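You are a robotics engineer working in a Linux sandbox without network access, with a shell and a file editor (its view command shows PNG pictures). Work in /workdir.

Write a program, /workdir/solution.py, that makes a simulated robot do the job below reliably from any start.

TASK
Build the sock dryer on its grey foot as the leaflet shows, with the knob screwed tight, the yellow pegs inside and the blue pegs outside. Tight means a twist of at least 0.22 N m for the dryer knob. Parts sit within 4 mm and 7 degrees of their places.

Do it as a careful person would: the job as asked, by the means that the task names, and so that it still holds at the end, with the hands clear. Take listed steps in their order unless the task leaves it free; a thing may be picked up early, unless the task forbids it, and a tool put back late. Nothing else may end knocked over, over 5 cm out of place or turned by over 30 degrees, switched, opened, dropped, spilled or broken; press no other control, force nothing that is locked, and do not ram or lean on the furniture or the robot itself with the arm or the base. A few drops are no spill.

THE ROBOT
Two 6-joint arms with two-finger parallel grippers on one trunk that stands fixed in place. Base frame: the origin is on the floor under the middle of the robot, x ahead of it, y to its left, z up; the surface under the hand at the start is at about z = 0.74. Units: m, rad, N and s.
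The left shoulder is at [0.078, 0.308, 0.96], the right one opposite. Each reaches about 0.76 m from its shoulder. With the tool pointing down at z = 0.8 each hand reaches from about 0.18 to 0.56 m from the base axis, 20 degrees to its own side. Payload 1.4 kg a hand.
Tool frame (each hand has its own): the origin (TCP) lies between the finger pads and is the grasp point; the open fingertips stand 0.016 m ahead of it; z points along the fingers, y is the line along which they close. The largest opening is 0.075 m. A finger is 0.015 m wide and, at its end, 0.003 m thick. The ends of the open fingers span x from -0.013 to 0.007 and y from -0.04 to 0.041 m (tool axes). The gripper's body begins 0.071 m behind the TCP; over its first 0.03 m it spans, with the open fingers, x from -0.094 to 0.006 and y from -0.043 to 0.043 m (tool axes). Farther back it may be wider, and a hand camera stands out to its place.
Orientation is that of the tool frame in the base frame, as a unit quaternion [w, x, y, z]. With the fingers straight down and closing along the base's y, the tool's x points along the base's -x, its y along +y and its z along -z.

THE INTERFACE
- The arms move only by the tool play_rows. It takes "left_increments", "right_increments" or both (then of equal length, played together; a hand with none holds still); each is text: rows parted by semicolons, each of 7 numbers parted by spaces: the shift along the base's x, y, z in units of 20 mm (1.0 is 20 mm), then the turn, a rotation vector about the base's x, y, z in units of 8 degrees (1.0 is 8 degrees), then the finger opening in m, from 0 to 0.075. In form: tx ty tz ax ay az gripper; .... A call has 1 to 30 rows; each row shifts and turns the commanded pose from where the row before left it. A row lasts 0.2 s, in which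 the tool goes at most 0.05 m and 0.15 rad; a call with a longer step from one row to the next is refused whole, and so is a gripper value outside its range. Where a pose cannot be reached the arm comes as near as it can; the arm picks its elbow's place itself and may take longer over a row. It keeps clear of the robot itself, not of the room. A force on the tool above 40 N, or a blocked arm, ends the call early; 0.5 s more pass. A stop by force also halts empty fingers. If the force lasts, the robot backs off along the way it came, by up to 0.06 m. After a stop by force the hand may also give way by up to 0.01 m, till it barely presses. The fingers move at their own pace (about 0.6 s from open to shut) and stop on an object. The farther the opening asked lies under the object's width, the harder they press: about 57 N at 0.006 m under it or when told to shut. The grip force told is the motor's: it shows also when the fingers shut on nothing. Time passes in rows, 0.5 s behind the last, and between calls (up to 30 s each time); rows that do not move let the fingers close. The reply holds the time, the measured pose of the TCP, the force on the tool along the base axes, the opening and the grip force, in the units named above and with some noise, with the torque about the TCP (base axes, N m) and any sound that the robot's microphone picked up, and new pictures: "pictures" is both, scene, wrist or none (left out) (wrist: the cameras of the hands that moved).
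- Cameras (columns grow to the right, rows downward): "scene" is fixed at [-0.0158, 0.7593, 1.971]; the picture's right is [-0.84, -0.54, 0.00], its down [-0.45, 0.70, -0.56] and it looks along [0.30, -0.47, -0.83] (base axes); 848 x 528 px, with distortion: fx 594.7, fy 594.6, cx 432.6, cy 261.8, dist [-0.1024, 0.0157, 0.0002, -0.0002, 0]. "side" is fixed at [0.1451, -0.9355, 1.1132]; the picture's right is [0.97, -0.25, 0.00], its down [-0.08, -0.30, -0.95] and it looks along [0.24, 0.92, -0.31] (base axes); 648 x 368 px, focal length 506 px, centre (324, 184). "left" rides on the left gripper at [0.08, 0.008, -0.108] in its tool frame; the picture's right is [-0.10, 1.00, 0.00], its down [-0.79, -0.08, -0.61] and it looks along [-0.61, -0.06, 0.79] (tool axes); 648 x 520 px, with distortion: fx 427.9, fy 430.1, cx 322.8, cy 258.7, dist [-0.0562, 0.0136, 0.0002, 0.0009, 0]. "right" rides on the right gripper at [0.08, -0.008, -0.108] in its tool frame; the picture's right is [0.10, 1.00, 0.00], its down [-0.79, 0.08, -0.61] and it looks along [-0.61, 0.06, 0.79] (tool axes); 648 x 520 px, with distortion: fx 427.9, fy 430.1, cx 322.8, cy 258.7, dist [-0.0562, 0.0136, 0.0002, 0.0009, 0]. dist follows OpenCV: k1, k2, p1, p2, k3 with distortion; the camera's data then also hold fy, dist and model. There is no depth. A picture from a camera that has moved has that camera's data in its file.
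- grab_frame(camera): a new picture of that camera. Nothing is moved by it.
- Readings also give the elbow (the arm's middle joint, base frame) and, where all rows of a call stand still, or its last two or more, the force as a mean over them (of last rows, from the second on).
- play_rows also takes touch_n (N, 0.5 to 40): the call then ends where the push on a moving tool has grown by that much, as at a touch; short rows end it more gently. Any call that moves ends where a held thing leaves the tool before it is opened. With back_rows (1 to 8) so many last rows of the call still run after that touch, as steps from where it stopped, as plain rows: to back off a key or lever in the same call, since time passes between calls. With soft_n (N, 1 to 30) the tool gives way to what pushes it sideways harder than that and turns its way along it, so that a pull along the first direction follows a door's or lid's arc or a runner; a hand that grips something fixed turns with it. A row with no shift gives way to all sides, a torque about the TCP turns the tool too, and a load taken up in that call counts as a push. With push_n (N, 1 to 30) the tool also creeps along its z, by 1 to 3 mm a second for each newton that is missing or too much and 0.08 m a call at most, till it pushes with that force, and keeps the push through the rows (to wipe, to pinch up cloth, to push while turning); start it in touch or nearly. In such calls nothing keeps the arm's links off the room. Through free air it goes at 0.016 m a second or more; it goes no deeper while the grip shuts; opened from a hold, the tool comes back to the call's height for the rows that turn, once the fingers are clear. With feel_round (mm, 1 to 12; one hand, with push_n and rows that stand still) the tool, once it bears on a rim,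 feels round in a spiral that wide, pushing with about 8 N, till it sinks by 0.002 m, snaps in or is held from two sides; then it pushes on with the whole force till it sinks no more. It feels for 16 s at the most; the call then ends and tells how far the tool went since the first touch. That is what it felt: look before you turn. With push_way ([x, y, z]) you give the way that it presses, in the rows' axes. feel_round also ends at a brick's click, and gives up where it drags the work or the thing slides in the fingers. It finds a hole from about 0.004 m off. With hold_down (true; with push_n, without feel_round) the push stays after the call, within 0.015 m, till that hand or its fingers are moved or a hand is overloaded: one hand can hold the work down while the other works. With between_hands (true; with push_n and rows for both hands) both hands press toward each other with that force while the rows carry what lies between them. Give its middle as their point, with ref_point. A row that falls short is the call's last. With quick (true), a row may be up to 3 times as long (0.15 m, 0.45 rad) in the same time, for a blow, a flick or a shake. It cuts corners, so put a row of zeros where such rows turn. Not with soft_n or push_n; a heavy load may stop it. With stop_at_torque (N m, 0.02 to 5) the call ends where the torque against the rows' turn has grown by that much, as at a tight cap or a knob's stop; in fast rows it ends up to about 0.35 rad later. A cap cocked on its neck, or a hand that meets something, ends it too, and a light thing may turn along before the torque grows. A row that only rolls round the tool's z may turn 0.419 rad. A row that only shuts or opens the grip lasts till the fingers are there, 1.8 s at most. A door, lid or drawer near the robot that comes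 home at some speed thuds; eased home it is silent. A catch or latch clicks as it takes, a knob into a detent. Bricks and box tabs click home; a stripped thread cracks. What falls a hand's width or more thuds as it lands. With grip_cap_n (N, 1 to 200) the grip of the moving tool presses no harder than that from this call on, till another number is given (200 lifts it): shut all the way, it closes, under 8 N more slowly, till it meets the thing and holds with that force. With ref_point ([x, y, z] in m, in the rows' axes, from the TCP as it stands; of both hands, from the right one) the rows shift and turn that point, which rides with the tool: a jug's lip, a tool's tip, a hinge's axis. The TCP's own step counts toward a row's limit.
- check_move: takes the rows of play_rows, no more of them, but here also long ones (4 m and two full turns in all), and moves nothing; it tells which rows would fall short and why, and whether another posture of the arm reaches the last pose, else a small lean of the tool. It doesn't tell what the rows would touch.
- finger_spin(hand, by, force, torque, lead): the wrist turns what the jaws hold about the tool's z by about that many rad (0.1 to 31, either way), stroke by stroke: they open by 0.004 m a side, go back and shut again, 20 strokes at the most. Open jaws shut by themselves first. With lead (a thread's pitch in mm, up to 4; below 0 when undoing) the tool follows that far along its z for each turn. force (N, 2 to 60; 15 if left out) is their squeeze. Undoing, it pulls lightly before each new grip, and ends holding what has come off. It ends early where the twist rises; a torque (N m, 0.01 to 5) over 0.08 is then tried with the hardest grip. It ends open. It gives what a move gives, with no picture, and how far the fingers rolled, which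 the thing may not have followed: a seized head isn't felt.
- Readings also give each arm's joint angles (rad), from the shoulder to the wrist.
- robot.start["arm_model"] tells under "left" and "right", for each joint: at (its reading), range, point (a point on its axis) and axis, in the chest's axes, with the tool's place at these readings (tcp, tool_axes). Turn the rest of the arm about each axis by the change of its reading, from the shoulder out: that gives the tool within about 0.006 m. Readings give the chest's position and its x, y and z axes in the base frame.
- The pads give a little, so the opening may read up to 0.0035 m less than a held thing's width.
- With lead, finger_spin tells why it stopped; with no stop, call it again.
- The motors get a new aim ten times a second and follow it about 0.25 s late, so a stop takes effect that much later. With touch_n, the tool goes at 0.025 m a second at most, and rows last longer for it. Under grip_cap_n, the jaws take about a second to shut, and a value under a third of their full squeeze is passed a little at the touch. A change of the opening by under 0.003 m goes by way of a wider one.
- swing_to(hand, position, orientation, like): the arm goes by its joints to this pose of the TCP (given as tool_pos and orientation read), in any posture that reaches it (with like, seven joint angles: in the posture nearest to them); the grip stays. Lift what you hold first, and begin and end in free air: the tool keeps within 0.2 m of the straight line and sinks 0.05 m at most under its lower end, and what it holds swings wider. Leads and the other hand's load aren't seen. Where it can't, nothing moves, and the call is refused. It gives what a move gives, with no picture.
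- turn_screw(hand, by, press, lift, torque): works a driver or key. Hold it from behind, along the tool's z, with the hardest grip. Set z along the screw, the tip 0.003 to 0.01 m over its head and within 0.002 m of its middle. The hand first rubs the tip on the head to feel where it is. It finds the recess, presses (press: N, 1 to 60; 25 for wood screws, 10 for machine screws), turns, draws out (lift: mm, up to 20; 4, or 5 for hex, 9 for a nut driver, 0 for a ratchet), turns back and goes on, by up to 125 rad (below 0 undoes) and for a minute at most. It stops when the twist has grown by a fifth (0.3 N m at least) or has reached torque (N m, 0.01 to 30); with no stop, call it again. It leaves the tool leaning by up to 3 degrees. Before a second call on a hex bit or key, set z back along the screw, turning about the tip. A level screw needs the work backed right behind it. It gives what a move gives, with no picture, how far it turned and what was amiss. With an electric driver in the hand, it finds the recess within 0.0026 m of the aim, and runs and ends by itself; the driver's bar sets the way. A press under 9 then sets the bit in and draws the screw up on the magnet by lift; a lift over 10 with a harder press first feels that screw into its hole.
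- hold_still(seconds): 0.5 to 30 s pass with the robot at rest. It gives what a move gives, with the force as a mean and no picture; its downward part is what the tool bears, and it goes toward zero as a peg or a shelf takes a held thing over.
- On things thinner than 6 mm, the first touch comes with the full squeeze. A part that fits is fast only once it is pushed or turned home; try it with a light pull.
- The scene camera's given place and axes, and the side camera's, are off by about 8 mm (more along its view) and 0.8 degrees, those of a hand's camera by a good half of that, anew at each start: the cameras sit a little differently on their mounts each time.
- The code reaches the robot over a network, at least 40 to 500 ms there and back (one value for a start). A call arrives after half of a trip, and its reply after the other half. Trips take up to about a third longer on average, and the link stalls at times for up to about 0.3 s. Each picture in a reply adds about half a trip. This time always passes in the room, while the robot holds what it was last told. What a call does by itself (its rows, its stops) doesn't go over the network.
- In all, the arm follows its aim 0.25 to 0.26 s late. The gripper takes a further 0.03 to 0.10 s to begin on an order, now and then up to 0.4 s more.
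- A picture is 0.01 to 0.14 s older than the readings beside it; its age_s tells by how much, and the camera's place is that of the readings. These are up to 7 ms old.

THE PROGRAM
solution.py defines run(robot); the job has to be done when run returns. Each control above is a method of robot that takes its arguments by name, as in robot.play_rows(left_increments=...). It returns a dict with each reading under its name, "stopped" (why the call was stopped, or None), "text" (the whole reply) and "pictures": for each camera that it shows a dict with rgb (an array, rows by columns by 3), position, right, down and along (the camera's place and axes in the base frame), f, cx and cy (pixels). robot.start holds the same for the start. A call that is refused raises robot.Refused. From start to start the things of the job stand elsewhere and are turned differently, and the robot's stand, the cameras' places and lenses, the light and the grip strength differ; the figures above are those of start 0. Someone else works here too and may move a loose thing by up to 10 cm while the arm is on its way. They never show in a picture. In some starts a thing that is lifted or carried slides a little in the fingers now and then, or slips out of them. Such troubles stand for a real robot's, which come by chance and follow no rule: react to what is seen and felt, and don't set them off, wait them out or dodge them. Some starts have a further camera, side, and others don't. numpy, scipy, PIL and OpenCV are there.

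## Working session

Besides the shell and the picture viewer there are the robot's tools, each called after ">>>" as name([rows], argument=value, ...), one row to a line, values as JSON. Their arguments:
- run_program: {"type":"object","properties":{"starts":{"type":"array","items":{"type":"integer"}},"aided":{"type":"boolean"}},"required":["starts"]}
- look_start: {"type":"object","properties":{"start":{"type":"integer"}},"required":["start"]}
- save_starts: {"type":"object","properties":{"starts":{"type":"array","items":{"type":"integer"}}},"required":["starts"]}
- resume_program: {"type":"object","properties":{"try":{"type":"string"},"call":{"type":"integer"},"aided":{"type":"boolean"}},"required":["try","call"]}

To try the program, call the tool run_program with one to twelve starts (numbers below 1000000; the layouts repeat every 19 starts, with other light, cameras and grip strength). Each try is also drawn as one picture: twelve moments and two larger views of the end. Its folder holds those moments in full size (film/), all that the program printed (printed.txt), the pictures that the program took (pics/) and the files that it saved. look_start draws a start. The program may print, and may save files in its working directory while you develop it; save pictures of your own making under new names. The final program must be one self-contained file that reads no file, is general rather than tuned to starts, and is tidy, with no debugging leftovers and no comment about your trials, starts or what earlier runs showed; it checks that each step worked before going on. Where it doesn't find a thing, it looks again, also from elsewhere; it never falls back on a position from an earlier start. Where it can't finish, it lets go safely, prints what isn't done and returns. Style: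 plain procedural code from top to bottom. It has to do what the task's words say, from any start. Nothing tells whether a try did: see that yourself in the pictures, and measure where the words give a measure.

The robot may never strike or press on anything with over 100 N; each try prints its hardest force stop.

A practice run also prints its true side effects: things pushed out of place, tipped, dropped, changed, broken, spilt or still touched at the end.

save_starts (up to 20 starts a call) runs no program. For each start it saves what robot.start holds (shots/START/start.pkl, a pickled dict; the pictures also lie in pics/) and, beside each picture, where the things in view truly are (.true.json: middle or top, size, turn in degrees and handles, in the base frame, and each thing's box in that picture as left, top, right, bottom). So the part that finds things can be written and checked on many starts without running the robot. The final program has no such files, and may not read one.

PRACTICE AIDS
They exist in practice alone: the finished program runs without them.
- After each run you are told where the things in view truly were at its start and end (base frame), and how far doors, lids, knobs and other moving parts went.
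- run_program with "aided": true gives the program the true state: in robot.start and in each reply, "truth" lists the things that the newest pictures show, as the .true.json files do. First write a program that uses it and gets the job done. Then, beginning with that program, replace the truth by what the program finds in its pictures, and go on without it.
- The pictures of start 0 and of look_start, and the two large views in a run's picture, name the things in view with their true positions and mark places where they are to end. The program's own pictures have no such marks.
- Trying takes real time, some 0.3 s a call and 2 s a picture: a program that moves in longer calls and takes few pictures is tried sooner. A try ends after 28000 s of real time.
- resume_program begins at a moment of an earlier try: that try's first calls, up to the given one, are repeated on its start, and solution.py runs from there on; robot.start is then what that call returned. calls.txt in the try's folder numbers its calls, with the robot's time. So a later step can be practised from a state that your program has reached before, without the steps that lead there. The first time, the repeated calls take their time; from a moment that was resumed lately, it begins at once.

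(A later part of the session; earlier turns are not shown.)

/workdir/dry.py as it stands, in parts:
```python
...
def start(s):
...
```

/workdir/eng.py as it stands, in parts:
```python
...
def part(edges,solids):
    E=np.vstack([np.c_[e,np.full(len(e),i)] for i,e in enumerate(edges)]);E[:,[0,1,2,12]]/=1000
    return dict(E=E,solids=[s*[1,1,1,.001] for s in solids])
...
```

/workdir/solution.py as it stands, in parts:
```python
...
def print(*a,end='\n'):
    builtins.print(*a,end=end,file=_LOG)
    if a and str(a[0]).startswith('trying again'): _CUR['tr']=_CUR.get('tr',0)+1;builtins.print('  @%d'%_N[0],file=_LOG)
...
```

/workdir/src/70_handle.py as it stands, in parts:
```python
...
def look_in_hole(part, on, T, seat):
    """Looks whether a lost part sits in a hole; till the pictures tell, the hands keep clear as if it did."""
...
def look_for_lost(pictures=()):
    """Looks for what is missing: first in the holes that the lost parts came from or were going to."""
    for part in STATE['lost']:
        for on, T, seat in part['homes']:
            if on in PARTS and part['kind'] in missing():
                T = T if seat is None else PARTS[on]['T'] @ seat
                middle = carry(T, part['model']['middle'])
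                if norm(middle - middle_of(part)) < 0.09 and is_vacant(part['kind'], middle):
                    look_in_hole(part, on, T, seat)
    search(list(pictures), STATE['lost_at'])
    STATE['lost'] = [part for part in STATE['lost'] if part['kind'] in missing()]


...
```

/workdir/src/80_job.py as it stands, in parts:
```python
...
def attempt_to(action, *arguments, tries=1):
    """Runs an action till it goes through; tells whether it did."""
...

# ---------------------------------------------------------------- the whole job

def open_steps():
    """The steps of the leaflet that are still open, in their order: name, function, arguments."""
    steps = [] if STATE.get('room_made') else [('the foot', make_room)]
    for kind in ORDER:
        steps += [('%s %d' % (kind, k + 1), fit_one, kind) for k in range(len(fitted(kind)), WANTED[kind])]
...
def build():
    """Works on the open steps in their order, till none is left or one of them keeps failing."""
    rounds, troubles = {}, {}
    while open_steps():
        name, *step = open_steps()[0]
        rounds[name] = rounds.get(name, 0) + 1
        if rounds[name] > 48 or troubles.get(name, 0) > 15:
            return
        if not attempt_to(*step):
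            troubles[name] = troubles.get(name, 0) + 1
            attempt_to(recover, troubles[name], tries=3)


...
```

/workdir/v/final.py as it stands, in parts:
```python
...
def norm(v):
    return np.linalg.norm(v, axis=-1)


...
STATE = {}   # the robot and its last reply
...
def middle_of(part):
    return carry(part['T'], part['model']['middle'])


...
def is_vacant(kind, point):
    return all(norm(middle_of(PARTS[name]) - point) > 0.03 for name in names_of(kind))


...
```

```bash
cd /workdir; cat runs/032_start148/log.txt | cut -c1-220
```

```text
not found so far: yellow
{'foot': 'loose', 'dish': 'fitted', 'stand': 'fixed', 'yellow0': 'loose', 'yellow1': 'loose', 'blue2': 'loose', 'blue3': 'loose', 'blue4': 'loose', 'blue5': 'loose', 'yellow7': 'loose', 'block': 'fixed', 'post': 'fitted'
== step yellow 1 call 555 pics 12 cpu 18
take yellow0 right 1.1
    align r 86 24 n10     align l 94 72 n58 [-6.5  6.  -3.6  0.5 -0.1 -7.4]
    align r 83 62 n27 [-9.1  1.1  3.6  0.6 -0.1 -0.1]

  peck yellow0 r [-2.5  3.  57.8]    [-2.8  2.4 57. ] [ 2. -1.  8.]
  draw yellow0 r [-0.8 -3.6 60.4]    [-2.1 13.7 56.3] [-2. -0. -0.]    [ 5.9  0.4 47.3] [4. 2. 1.]    [ 2.1  0.3 43.7] [3. 1. 2.]
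  push    [-2.   2.2 17.2] [ 0. -3. 10.]
  sway 3    [ 3.   0.  16.4] [ 2. -0.  4.]    align r 89 31 n20   home [ 1.4  0.3 17.5]

  sway 3    [ 2.9  0.4 16.3] [ 2. -1.  4.]
  sway 4    [ 2.8  0.5 15.9] [ 3. -1.  6.]    align r 86 31 n19   home [ 0.4  0.2 16.8]

  sway 4    [ 2.3  0.2 15.4] [ 0. -2.  4.]
  sway 6    [ 3.   0.3 14.8] [ 1. -1.  6.]    align r 90 28 n18   home [-0.5 -0.1 16.7]

  sway 8    [ 4.5 -0.3 14.6] [ 2. -0.  8.]
  out    [-2.7  7.  60.1] [-2. -2. -2.]    align r 89 21 n8     align l 83 79 n58 [ 1.2  2.1 -1.1  1.4 -0.4 -1.2]

  peck yellow0 r [-1.4  1.9 56.9]    [-3.6  3.  44.8] [2. 1. 2.]
  draw yellow0 r [-0.1  5.  52.8]    [ 3.2 -3.6 49.3] [ 4. -0.  1.]    [10.1 -3.2 37.2] [-2. -2. -2.]
  push    [4.2 1.  7.2] [1. 0. 6.]
  sway 3    [3.2 3.6 5.9] [ 0. -1.  5.]
  sway 3    [2.9 3.3 5.9] [ 1. -1.  5.]    align r 80 26 n14   home [0.8 4.  7.7]

  sway 4    [3.6 3.1 5.5] [2. 0. 5.]
  sway 4    [3.2 2.9 5.3] [ 2. -1.  6.]    align r 82 24 n19   home [0.3 3.8 7.4]

  sway 6    [4.8 2.7 5. ] [ 1. -1.  6.]
  sway 8    [5.3 2.8 4.2] [2. 0. 9.]    align r 81 30 n23   home [1.  4.  7.1]

  out    [-3.1  4.4 59.9] [-1. -1. -2.]    align r 92 13 n6     align l 79 76 n57 [-1.4  1.3 -1.1  0.  -0.3 -2. ]

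  peck yellow0 r [-1.6  2.7 57.7]    [-4.9  4.1 46.2] [2. 1. 2.]
  draw yellow0 r [-1.3 -2.4 53.8]    [-2.6 14.4 49.3] [-3. -1. -1.]    [ 5.4  0.3 40.6] [ 3. -0.  2.]
  push    [ 2.7 -2.7  8. ] [ 1. -2.  7.]
  sway 3    [ 4.4 -0.5  6.7] [ 1. -2.  4.]
  sway 3    [ 2.  -0.1  6.7] [ 2. -1.  4.]    align r 89 13 n8   home [-1.  -0.9  8.7]

  sway 4    [ 2.8 -0.4  6.7] [ 1. -1.  4.]
  sway 4    [1.7 0.4 6.9] [2. 0. 5.]    align r 90 29 n14   home [-1.4  0.3  9.2]

  sway 6    [ 4.6 -0.8  6.4] [ 3. -0.  6.]
  sway 8    [ 5.  -0.7  5.6] [ 3. -0.  8.]    align r 86 14 n8   home [ 0.1 -0.4  8.4]

  out    [-3.1  4.1 59.9] [ 0.  0. -2.]    align r 90 22 n10     align l 66 67 n53 [ 0.6  2.1 -1.3  0.3 -0.2 -0.1]

  peck yellow0 r [-1.7  2.6 57.3]    [-2.1  2.6 44.4] [2. 0. 1.]
  push    [1.5 0.4 9.8] [ 0. -3.  8.]
  sway 3    [3.7 1.4 8.3] [ 0. -2.  5.]
  sway 3    [2.3 1.8 8.3] [ 2. -0.  6.]    align r 88 21 n13   home [-0.6  2.2 10.6]

  sway 4    [4.3 1.8 8. ] [ 0. -1.  6.]
  sway 4    [3.4 1.4 8.3] [ 2. -2.  6.]    align r 91 24 n14   home [ 0.   1.5 10.1]

  sway 6    [5.2 1.3 7.6] [1. 0. 8.]
  sway 8    [5.7 1.9 6.9] [ 1. -1. 10.]    align r 88 13 n9   home [ 0.3  2.  10.3]

  out    [-2.6  4.5 60.5] [-1. -2. -2.]    align r 85 25 n11     align l 85 80 n61 [-2.2  0.6 -0.4  0.1 -0.1 -1.1]

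  peck yellow0 r [-0.9  2.2 54.3]    [-0.8  2.  43.2] [2. 0. 2.]
  push    [3.4 0.5 9.7] [-1. -4.  9.]
  sway 3    [4.9 1.2 8.3] [ 0. -2.  5.]
  sway 3    [2.7 2.4 8.3] [ 2. -1.  5.]    align r 87 20 n16   home [-1.3  3.  11.1]

  sway 4    [4.5 2.4 9.4] [ 1. -1.  5.]
  sway 4    [3.4 3.  9.2] [ 2. -1.  7.]    align r 86 33 n18   home [ 0.4  2.8 10.9]

  sway 6    [4.8 2.2 9.1] [2. 0. 8.]
  sway 8    [4.8 2.8 8.7] [ 1. -1. 10.]    align r 80 31 n17   home [ 0.8  3.1 10.8]

  out    [-1.9  5.3 59.6] [-1. -0. -0.]  again hub 56 [  3.6  21.7   0.    0.    0.  -12.9]
trying again: the yellow0 does not go in
  @713
    align r 81 56 n24 [-7.8  4.5  0.8 -0.1  0.1 -7.5]
    align r 88 65 n27 [-0.8  1.3 -2.   0.1 -0.2 -0.7]

  peck yellow0 r [-2.9  1.8 60.6]    [-7.9  2.5 60.8] [ 0. -2.  9.]
  draw yellow0 r [ 1.  -6.3 63.6]    [-1.9 15.7 61. ] [-1. -0.  0.]    [ 5.8  5.8 50.3] [ 1. -1.  0.]    [ 0.9  5.1 50.1] [ 1. -1.  4.]
  sway 2    [ 1.6  5.8 49. ] [-0. -1.  1.]    [-1.6  5.  48.8] [ 1. -0.  5.]
  out    [-1.4  6.  61. ] [-1. -2. -2.]    align r 76 56 n23 [-2.6  0.3 -0.2 -0.  -0.3 -0.2]
    align l 57 84 n80 [-0.4  1.1 -2.2 -0.2 -0.1 -0.1]

  peck yellow0 r [-0.6  3.9 55.9]    [-1.6  3.4 51.6] [2. 0. 5.]
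  draw yellow0 r [ 0.8  5.5 55.1]    [ 2.1  0.1 52.5] [ 6. -1.  3.]    [ 2.2  1.4 51.1] [-1. -2.  4.]    [-0.7  2.9 51.7] [ 2. -2.  9.]
  sway 2    [ 0.2  3.1 51.4] [ 2. -1.  2.]    [-1.6  2.9 51.6] [ 2. -0.  5.]
  out    [-1.9  4.9 61. ] [-1. -3. -2.]    align r 89 50 n21     align l 82 85 n72 [-2.   0.7 -0.8 -0.2 -0.1 -0.7]

  peck yellow0 r [-0.8  5.6 55.8]    [-2.5  5.8 53. ] [ 2. -1.  5.]
  draw yellow0 r [-0.6  2.1 55.6]    [-1.4  9.1 53.4] [-1. -1.  1.]    [ 2.5  6.  52. ] [ 4. -1.  4.]    [ 0.8  5.  52.1] [ 2. -1.  8.]
  sway 2    [ 4.7  4.3 52.1] [ 2. -2.  0.]    [ 2.   2.7 52.1] [ 2. -1.  6.]
  out    [-2.   6.4 61.8] [-1. -1. -1.]    align r 87 57 n23 [-0.6  1.9  1.2  0.   0.2 -0.3]
    align l 70 89 n77 [-0.5 -0.4  0.   0.1 -0.1 -0.2]

  peck yellow0 r [-0.5  7.  56. ]    [-2.5  6.8 51.9] [ 3. -1.  4.]
  draw yellow0 r [ 0.1  6.6 56. ]    [ 1.6  2.4 52.6] [ 5. -0.  3.]    [ 1.8  3.1 51.1] [ 1. -2.  2.]    [-0.2  4.6 51.7] [ 2. -2.  6.]
  sway 2    [ 1.7  4.7 51.2] [ 0. -2.  0.]    [-1.2  4.7 51.6] [ 3. -1.  4.]
  out    [-2.4  7.1 62.3] [ 0. -2. -2.]    align r 80 58 n24 [-0.3  1.5  1.1 -0.1  0.1 -0.4]
    align l 69 86 n75 [-0.2  0.2 -0.5  0.1 -0.1 -0.1]

  peck yellow0 r [-1.2  7.1 57. ]    [-4.   6.9 51.7] [2. 0. 5.]
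  draw yellow0 r [-2.7  4.  57.8]    [-4.4 11.7 52. ] [-4. -0. -1.]    [-1.6  8.1 50.7] [3. 0. 4.]    [-2.7  6.9 51.1] [ 4. -0.  4.]
  sway 2    [ 2.4  5.3 50.8] [ 1. -1. -0.]    [-0.5  5.2 50.8] [ 2. -1.  4.]
  out    [-2.4  7.6 62. ] [-0. -2. -2.]  again hub 57 [-5.5  7.3  0.   0.   0.  -2.9]
trying again: the yellow0 does not go in
  @820
    align r 83 76 n36 [ 1.6 -3.4  0.1 -0.  -0.  -2.1]
    align r 90 73 n26 [-0.3 -0.7 -0.4  0.1 -0.1  0.2]

  peck yellow0 r [-4.8  1.3 63.4]trying again: the yellow0 touches sooner than thought
  @831

  out    [-0.8  0.7 54.9] [-1. -1. -2.]
  out    [-0.6  0.  54.8] [-0. -1. -2.]
  out    [-0.6 -0.1 54.6] [-1. -2. -2.]
  out    [-0.5  0.7 55.6] [-1. -1. -1.]  SLID yellow0 [ -6.  -0. -12.  -0.  -0.   0.] 81
    align r 81 72 n28 [ 2.3  3.8 -1.7  0.  -0.   1.4]
    align r 83 84 n37 [ 0.9 -0.1 -1.3  0.2  0.2  0.2]

  peck yellow0 r [-3.9  1.6 60.5]    [-9.7  1.9 60.7] [ 1. -0.  7.]
  draw yellow0 r [-1.9 -4.  65.4]    [-4.7 21.5 60.7] [-2. -1. -2.]    align r 88 53 n21     align l 53 87 n77 [-0.9  0.9 -2.7 -0.2 -0.4 -0.5]

  peck yellow0 r [-2.1  2.9 56.8]    [-3.5  2.5 52.3] [ 3. -1.  5.]
  draw yellow0 r [ 0.6  4.5 55.6]    [ 2.1 -1.6 53.5] [ 4. -1.  2.]    [ 2.3 -0.2 51.8] [-2. -1.  4.]    [ 0.1  0.7 52.2] [ 1. -1.  6.]
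  sway 2    [-0.3  3.6 51.8] [-0. -2. -1.]    [-1.6  2.5 51.7] [1. 1. 3.]
  out    [-2.   3.8 58.9] [-1. -1. -1.]    align r 89 55 n22 [-4.8  1.4  0.9 -0.1 -0.  -0.4]
    align l 53 93 n86 [-0.6  0.  -0.7  0.1 -0.1 -0.2]

  peck yellow0 r [-3.2  5.4 59.7]    [-5.   5.1 52.3] [3. 0. 4.]
  draw yellow0 r [-2.4  1.9 58.2]    [-4.2  9.4 53.1] [-2. -2. -1.]    [-0.3  6.3 51.6] [ 4. -0.  4.]    [-2.5  4.  51.8] [ 2. -0.  8.]
  sway 2    [ 3.5  4.4 51.7] [ 2. -1.  1.]    [-0.1  3.2 52.2] [2. 1. 5.]
  out    [-1.7  5.8 59.1] [-0. -2. -2.]    align r 88 61 n24 [-1.5  2.4  1.7 -0.2  0.3 -0.7]
    align l 57 86 n80 [-0.8  2.3 -3.8 -0.  -0.2 -0.3]

  peck yellow0 r [-2.6  7.6 59.5]    [-6.3  8.4 55.1] [ 2. -0.  6.]
  draw yellow0 r [-3.9  7.8 62.8]    [-0.3  2.9 60. ] [ 6. -2.  2.]    [ 2.4  3.9 54.1] [ 0. -3.  2.]    [-0.7  4.4 54.3] [ 2. -2.  7.]
  sway 2    [ 1.5  6.7 54.2] [ 2. -2.  0.]    [-1.7  6.5 54.2] [ 3. -1.  6.]
  out    [-1.5  7.6 59.5] [-1. -3. -2.]    align r 85 62 n26 [-0.7  1.4  0.9 -0.3  0.3 -0.8]
    align l 71 84 n72 [-0.9 -1.5  1.6  0.2 -0.2 -0.3]

  peck yellow0 r [-2.2  7.  59.1]    [-5.5  7.8 52.7] [ 3. -0.  3.]
  draw yellow0 r [-3.6  4.7 59.6]    [-5.6 11.5 54.6] [ 0.  1. -1.]    [-0.3  8.4 52. ] [ 4. -1.  4.]    [-2.   7.2 52.3] [ 2. -2.  2.]
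  sway 2    [ 4.4  6.9 52. ] [ 2. -1.  0.]    [ 1.2  7.  52.3] [ 3. -2.  4.]
  out    [-1.   8.6 57.9] [-0. -3. -2.]  again hub 55 [-0.2 -1.7  0.   0.   0.  -1.9]
trying again: the yellow0 does not go in
  @939
not found so far: yellow
not found so far: yellow
take yellow7 right 1.1
trying again: could not grip the yellow7
  @1012
take yellow1 right 1.1
trying again: could not grip the yellow1
  @1024
take yellow7 right 1.1
    align r 94 95 n76 [ 3.7 -1.9  1.5  0.3  0.1  0.5]
    align r 96 94 n83 [-0.6  0.1  0.4  0.1  0.   0. ]

  peck yellow7 r [ 0.3  0.1 56.1]    [ 0.3 -1.1 41. ] [1. 3. 2.]
  push    [-0.4 -1.8 -0.2] [1. 1. 2.]    align r 95 95 n67 [-0.9 -0.4 -0.1  0.2 -0.1  0.5]
  home [0.1 0.1 0.1]
    check yellow7 92 75 [ 0.5 -0.1 -0.2]
== step yellow 2 call 1051 pics 99 cpu 91
take yellow1 right 1.2
trying again: could not grip the yellow1
  @1061
take yellow1 right 1.2
trying again: could not grip the yellow1
  @1071
take yellow1 right 1.5
    align r 92 96 n44 [ 2.9  0.4  1.1 -0.  -0.1  1.7]
    align r 95 93 n65 [-0.1 -0.2  0.3 -0.   0.1  0.1]

  peck yellow1 r [-0.1 -0.2 54.7]    [ 2.6  5.2 50.8] [1. 1. 4.]
  draw yellow1 r [ 0.6 -2.5 55.4]    [ 4.3 24.8 58.9] [-1. -2. -1.]    align r 95 97 n66 [-0.3 -1.5 -0.5  0.1  0.1 -0.6]
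    align l 89 83 n55 [-0.6 -1.2  0.5 -0.1 -0.1 -0.5]

  peck yellow1 r [-0.5 -0.4 53.2]    [ 1.9  5.4 51. ] [2. 2. 2.]
  draw yellow1 r [-0.7  4.4 54.2]    [-0.3 -5.9 46.9] [2. 4. 1.]    [-1.5 -4.9 38.5] [-3. -2. -1.]
  push    [ 0.7  0.8 -0.1] [-0. -1. -0.]    align r 87 93 n79 [ 1.1 -0.   0.7 -0.1  0.2  0.1]
  home [ 0.2  2.3 -0.5]
    check yellow1 93 80 [-0.   0.2 -0.2]
== step yellow 3 call 1125 pics 109 cpu 94
Traceback (most recent call last):
  File "solution.py", line 3156, in run
    try: _run(_Robot(robot))
         ~~~~^^^^^^^^^^^^^^^
  File "solution.py", line 3092, in run
    build()
    ~~~~~^^
  File "solution.py", line 3079, in build
    while open_steps():
          ~~~~~~~~~~^^
  File "solution.py", line 3152, in open_steps
    if k==STOP: raise SystemExit('stop')
                ^^^^^^^^^^^^^^^^^^^^^^^^
SystemExit: stop

ended: SystemExit('stop')
step yellow 3 calls 1125 cpu 94 troubles 8
```

```bash
cd /workdir; tail -5 d1.txt; grep -n "homes" src/*.py | cut -c1-170; for d in runs/027_* runs/029_* runs/031_*; do tail -1 $d/calls.txt | cut -d' ' -f1-2 | tr '\n' ';'; done; echo; grep -n "def find_dryer" -A22 src/70_handle.py; grep -n "def put_in" -A50 src/70_handle.py; grep -n "def is_vacant" -A6 src/*.py; sed -n 529p runs/031_start148/texts.txt | grep -o "right_tool_pos[^|]*"
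```

```text
0 ok calls 305 rows 2155 pics 111 cpu 25 [290.  20.] aside arm3 L0.5|dish L0.3||post L0.5||hub L0.7||arm0 R0.4||arm2 R0.5||arm1 L1.6||arm3 L1.9||knob L0.9||yellow0 R1.0||yellow1 R1.1||yellow6 R1.3||yellow7 R1.7||blue2 R1.0||blue3 R1.2||blue5 R1.6||blue4 R1.6|
11 ok calls 396 rows 2689 pics 128 cpu 30 [290.  20.] aside hub L0.5|aside knob R0.5|dish L0.3||post L0.2||hub L0.5||arm1 R0.4||arm2 R1.1||arm3 R1.4||aside arm0 R6.4|aside arm0 R0.3|aside arm0 R0.3|aside arm0 R0.3|aside arm0 R0.3|arm0 L1.4||knob R0.9||yellow0 R1.0||yellow6 R1.1||yellow1 R1.3||yellow7 R1.4||blue2 R1.0||blue3 R1.2||blue4 R1.6||blue5 R1.6|
src/50_find.py:68:    PARTS[name] = dict(kind=kind, model=MODELS[kind], T=T, on=on, state=state, mark=None, failed=0, homes=[])
src/70_handle.py:145:            PARTS[name]['homes'] = part['homes']
src/70_handle.py:156:        for on, T, seat in part['homes']:
src/70_handle.py:194:                part['homes'] = [(part['on'], part['T'], None)]
src/70_handle.py:654:    PARTS[name]['homes'][1:] = [(on, PARTS[on]['T'] @ seat, seat)]
src/80_job.py:101:    for given, poses in ((wanted, []), ([T for on, T, _ in part['homes'] if on is None], rests), ([], anyhow)):
227 538.4;851 3957.2;960 2167.6;879 1597.2;499 1065.2;815 1880.5;707 1563.0;902 1685.5;753 1344.7;588 2367.2;830 1483.6;398 883.4;658 1255.5;675 1165.6;812 1414.6;876 1662.8;683 1129.6;735 1380.2;693 1194.4;734 1282.5;630 1161.7;703 1380.6;747 1296.7;719 1376.7;652 1189.6;669 1171.2;850 1463.1;752 1258.2;699 1384.3;691 1462.0;1400 2717.6;755 1405.1;710 1283.7;707 1325.9;681 1199.6;721 1275.3;
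752:def find_dryer():
753-    """Finds the dryer anew by its uppermost parts; gives the picture. Each arm has some play of its own."""
754-    restack('foot', (PARTS['foot']['mark'] or PARTS['foot'])['T'])
755-    root = 'hub' if fitted('hub') else 'post' if fitted('post') else 'foot'
756-    model, names = with_fitted(root)
757-    T, pic = find_again(model, names, 0.5 - 0.04 * len(fitted('arm')))
758-    before = shift(PARTS[root]['T'][:3, 3]) @ turn(2, heading(PARTS[root]['T']))
759-    # A flat view doesn't show how the socket is turned.
760-    if root == 'foot' and unit(carry(T, UP * 0.05) - pic['T'][:3, 3])[2] > -0.5:
761-        T = T @ turn(2, heading(before) - heading(T))
762-    if norm((T - before)[:2, 3]) > 0.008 or root == 'foot':
763-        note('foot', T @ inv(before) @ PARTS['foot']['T'], [])
764-    restack(root, T)
765-    for name in fitted('arm'):
766-        found = track(pic, with_fitted(name)[0], PARTS[name]['T'], [0.005] * 3 + [0.03, 0.03, 0.06], 0.008, names)
767-        if found['match'] > 0.55:
768-            set_pose(name, PARTS[name]['T'] @ turn(2, heading(inv(PARTS[name]['T']) @ found['T'])))
769-    return pic
770-
771-
772-# ---------------------------------------------------------------- the knob
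773-
774-TIGHT = 0.45   # as the motors read it: the 0.22 N m that is asked for, the joints' own friction and a reserve
647:def put_in(hand, on, seat):
648-    """Brings the held thing over its place, lines it up by sight and lowers it till it is home."""
649-    H = HANDS[hand]
650-    name = H['holds']
651-    depth, tip, _ = FITS[PARTS[name]['kind']]
652-    mouth = carry(seat, UP * depth + tip)
653-    set_pose(on, shift(carry(PARTS[on]['T'], mouth)) @ turn(2, heading(PARTS[on]['T'])) @ shift(-mouth))
654-    PARTS[name]['homes'][1:] = [(on, PARTS[on]['T'] @ seat, seat)]
655-    STATE.update(doubt=FIRST_DOUBT.copy(), last_sight=NONE)
656-    travel(hand, over_place(hand, on, seat, depth + HOVER))
657-    if name == 'post':
658-        STATE['doubt'] += swing_doubt(hand)
659-    if name == 'dish':
660-        see_held(take_picture(hand))
661-    elif not line_up(hand, on, seat, False):
662-        find_dryer()
663-        raise Trouble('the place of the %s is not where it was' % name)
664-    H['place'], free_sag = (on, seat), H['sag']
665-    for attempt in range(3 if name == 'dish' else 5):
666-        if slack(joints_for(hand, over_place(hand, on, seat, depth + 0.005))) < 0.04:
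667-            raise Trouble('the %s has shifted in the fingers' % name)
668-        if name != 'dish':
669-            slide_to(hand, over_place(hand, on, seat, depth + 0.005), 0.006)
670-            if not line_up(hand, on, seat, name in ('post', 'knob') or attempt > 0) and attempt > 0:
671-                break
672-        if name == 'knob':
673-            home = catch_thread(hand, on, seat, attempt)
674-        else:
675-            home = enter_place(hand, on, seat, attempt) and push_home(hand, on, seat)
676-        if home:
677-            return
678-        H['sag'] = free_sag
679-        draw_out(hand, on, seat)
680-    H['place'] = None
681-    if name != 'dish':
682-        find_dryer()
683-    raise Trouble('the %s does not go in' % name)
684-
685-
686-def draw_out(hand, on, seat):
687-    """Lifts the held thing clear of its place; it is rocked meanwhile, so that it doesn't take the dryer along."""
688-    name = HANDS[hand]['holds']
689-    depth = FITS[PARTS[name]['kind']][0]
690-    for _ in range(4):
691-        height = off_place(name, on, seat)[2]
692-        if height < depth + 0.004:
693-            heights = np.linspace(height, depth + 0.009, int((depth + 0.009 - height) / 0.002) + 2)[1:]
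694-            print('\n  out', end='')  # DEBUG
695-            work(hand, on, seat, [(h, NONE, 1.5 * DEG * (h < depth) * turn(2, k)[:3, 0], NONE)
696-                                  for k, h in enumerate(heights)], 0.007)
697-
src/50_find.py:257:def is_vacant(kind, point):
src/50_find.py-258-    return all(norm(middle_of(PARTS[name]) - point) > 0.03 for name in names_of(kind))
src/50_find.py-259-
src/50_find.py-260-
src/50_find.py-261-def discover(pictures, kind, sure, first_time):
src/50_find.py-262-    """Adds the missing things of a kind. At first all lie as laid out; later they may have fallen."""
src/50_find.py-263-    rough = first_time and kind in ('foot', 'dish', 'stand')
right_tool_pos: [0.4652, -0.0281, 0.9244] 
```

```bash
cd /workdir; python - <<'EOF'
import pickle,glob
print(list(pickle.load(open(glob.glob('shots/*/start.pkl')[0],'rb')).keys())[:4])
def sub(f,a,b):
    s=open(f).read();assert s.count(a)==1,(f,a);open(f,'w').write(s.replace(a,b))
sub('src/70_handle.py',"""                if norm(middle - middle_of(part)) < 0.09 and is_vacant(part['kind'], middle):
                    look_in_hole(part, on, T, seat)
""","""                if (seat is not None or norm(middle - middle_of(part)) < 0.09) and is_vacant(part['kind'], middle):
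                    attempt_to(look_in_hole, part, on, T, seat)
""")
sub('src/80_job.py',"""    \"\"\"Works on the open steps in their order, till none is left or one of them keeps failing.\"\"\"
    rounds, troubles = {}, {}
    while open_steps():
""","""    \"\"\"Works on the open steps in their order, till none is left, one of them keeps failing or the time is up.\"\"\"
    rounds, troubles = {}, {}
    while open_steps() and STATE['reply']['clock'] < TIME_LIMIT:
""")
sub('src/80_job.py',"""# ---------------------------------------------------------------- the whole job

""","""# ---------------------------------------------------------------- the whole job

TIME_LIMIT = 3000


""")
EOF
grep -n "STATE\['reply'\] *=\|take_reply(" src/*.py; grep -c "clock:" runs/031_start149/texts.txt; grep -v "grab_frame" runs/031_start149/texts.txt | grep -vc "clock:"; python final.py && cp solution.py solution_033_final.py && cp -r src src_033; grep -n "DEBUG\|traceback\|pickle\|open(" solution.py | head; python -c "import solution"
```

```text
['stopped', 'text', 'clock', 'left_tool_pos']
src/20_move.py:60:def take_reply(reply):
src/20_move.py:61:    STATE['reply'] = reply
src/20_move.py:77:    take_reply(robot.start)
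src/20_move.py:109:        take_reply(reply)
620
0
3074 lines; {120: 0, 130: 0, 140: 0, 150: 0}
3023:def lower_and_open(hand):
```

```bash
cd /workdir; sed -i 's/^TIME_LIMIT = 3000$/TIME_LIMIT = 3000   # seconds on the robot'"'"'s clock/' src/80_job.py; python final.py && cp solution.py solution_033_final.py && cp src/*.py src_033/; grep -n "TIME_LIMIT" solution.py; python -c "import solution"
```

```text
3074 lines; {120: 0, 130: 0, 140: 0, 150: 0}
3042:TIME_LIMIT = 3000   # seconds on the robot's clock
3058:    while open_steps() and STATE['reply']['clock'] < TIME_LIMIT:
```

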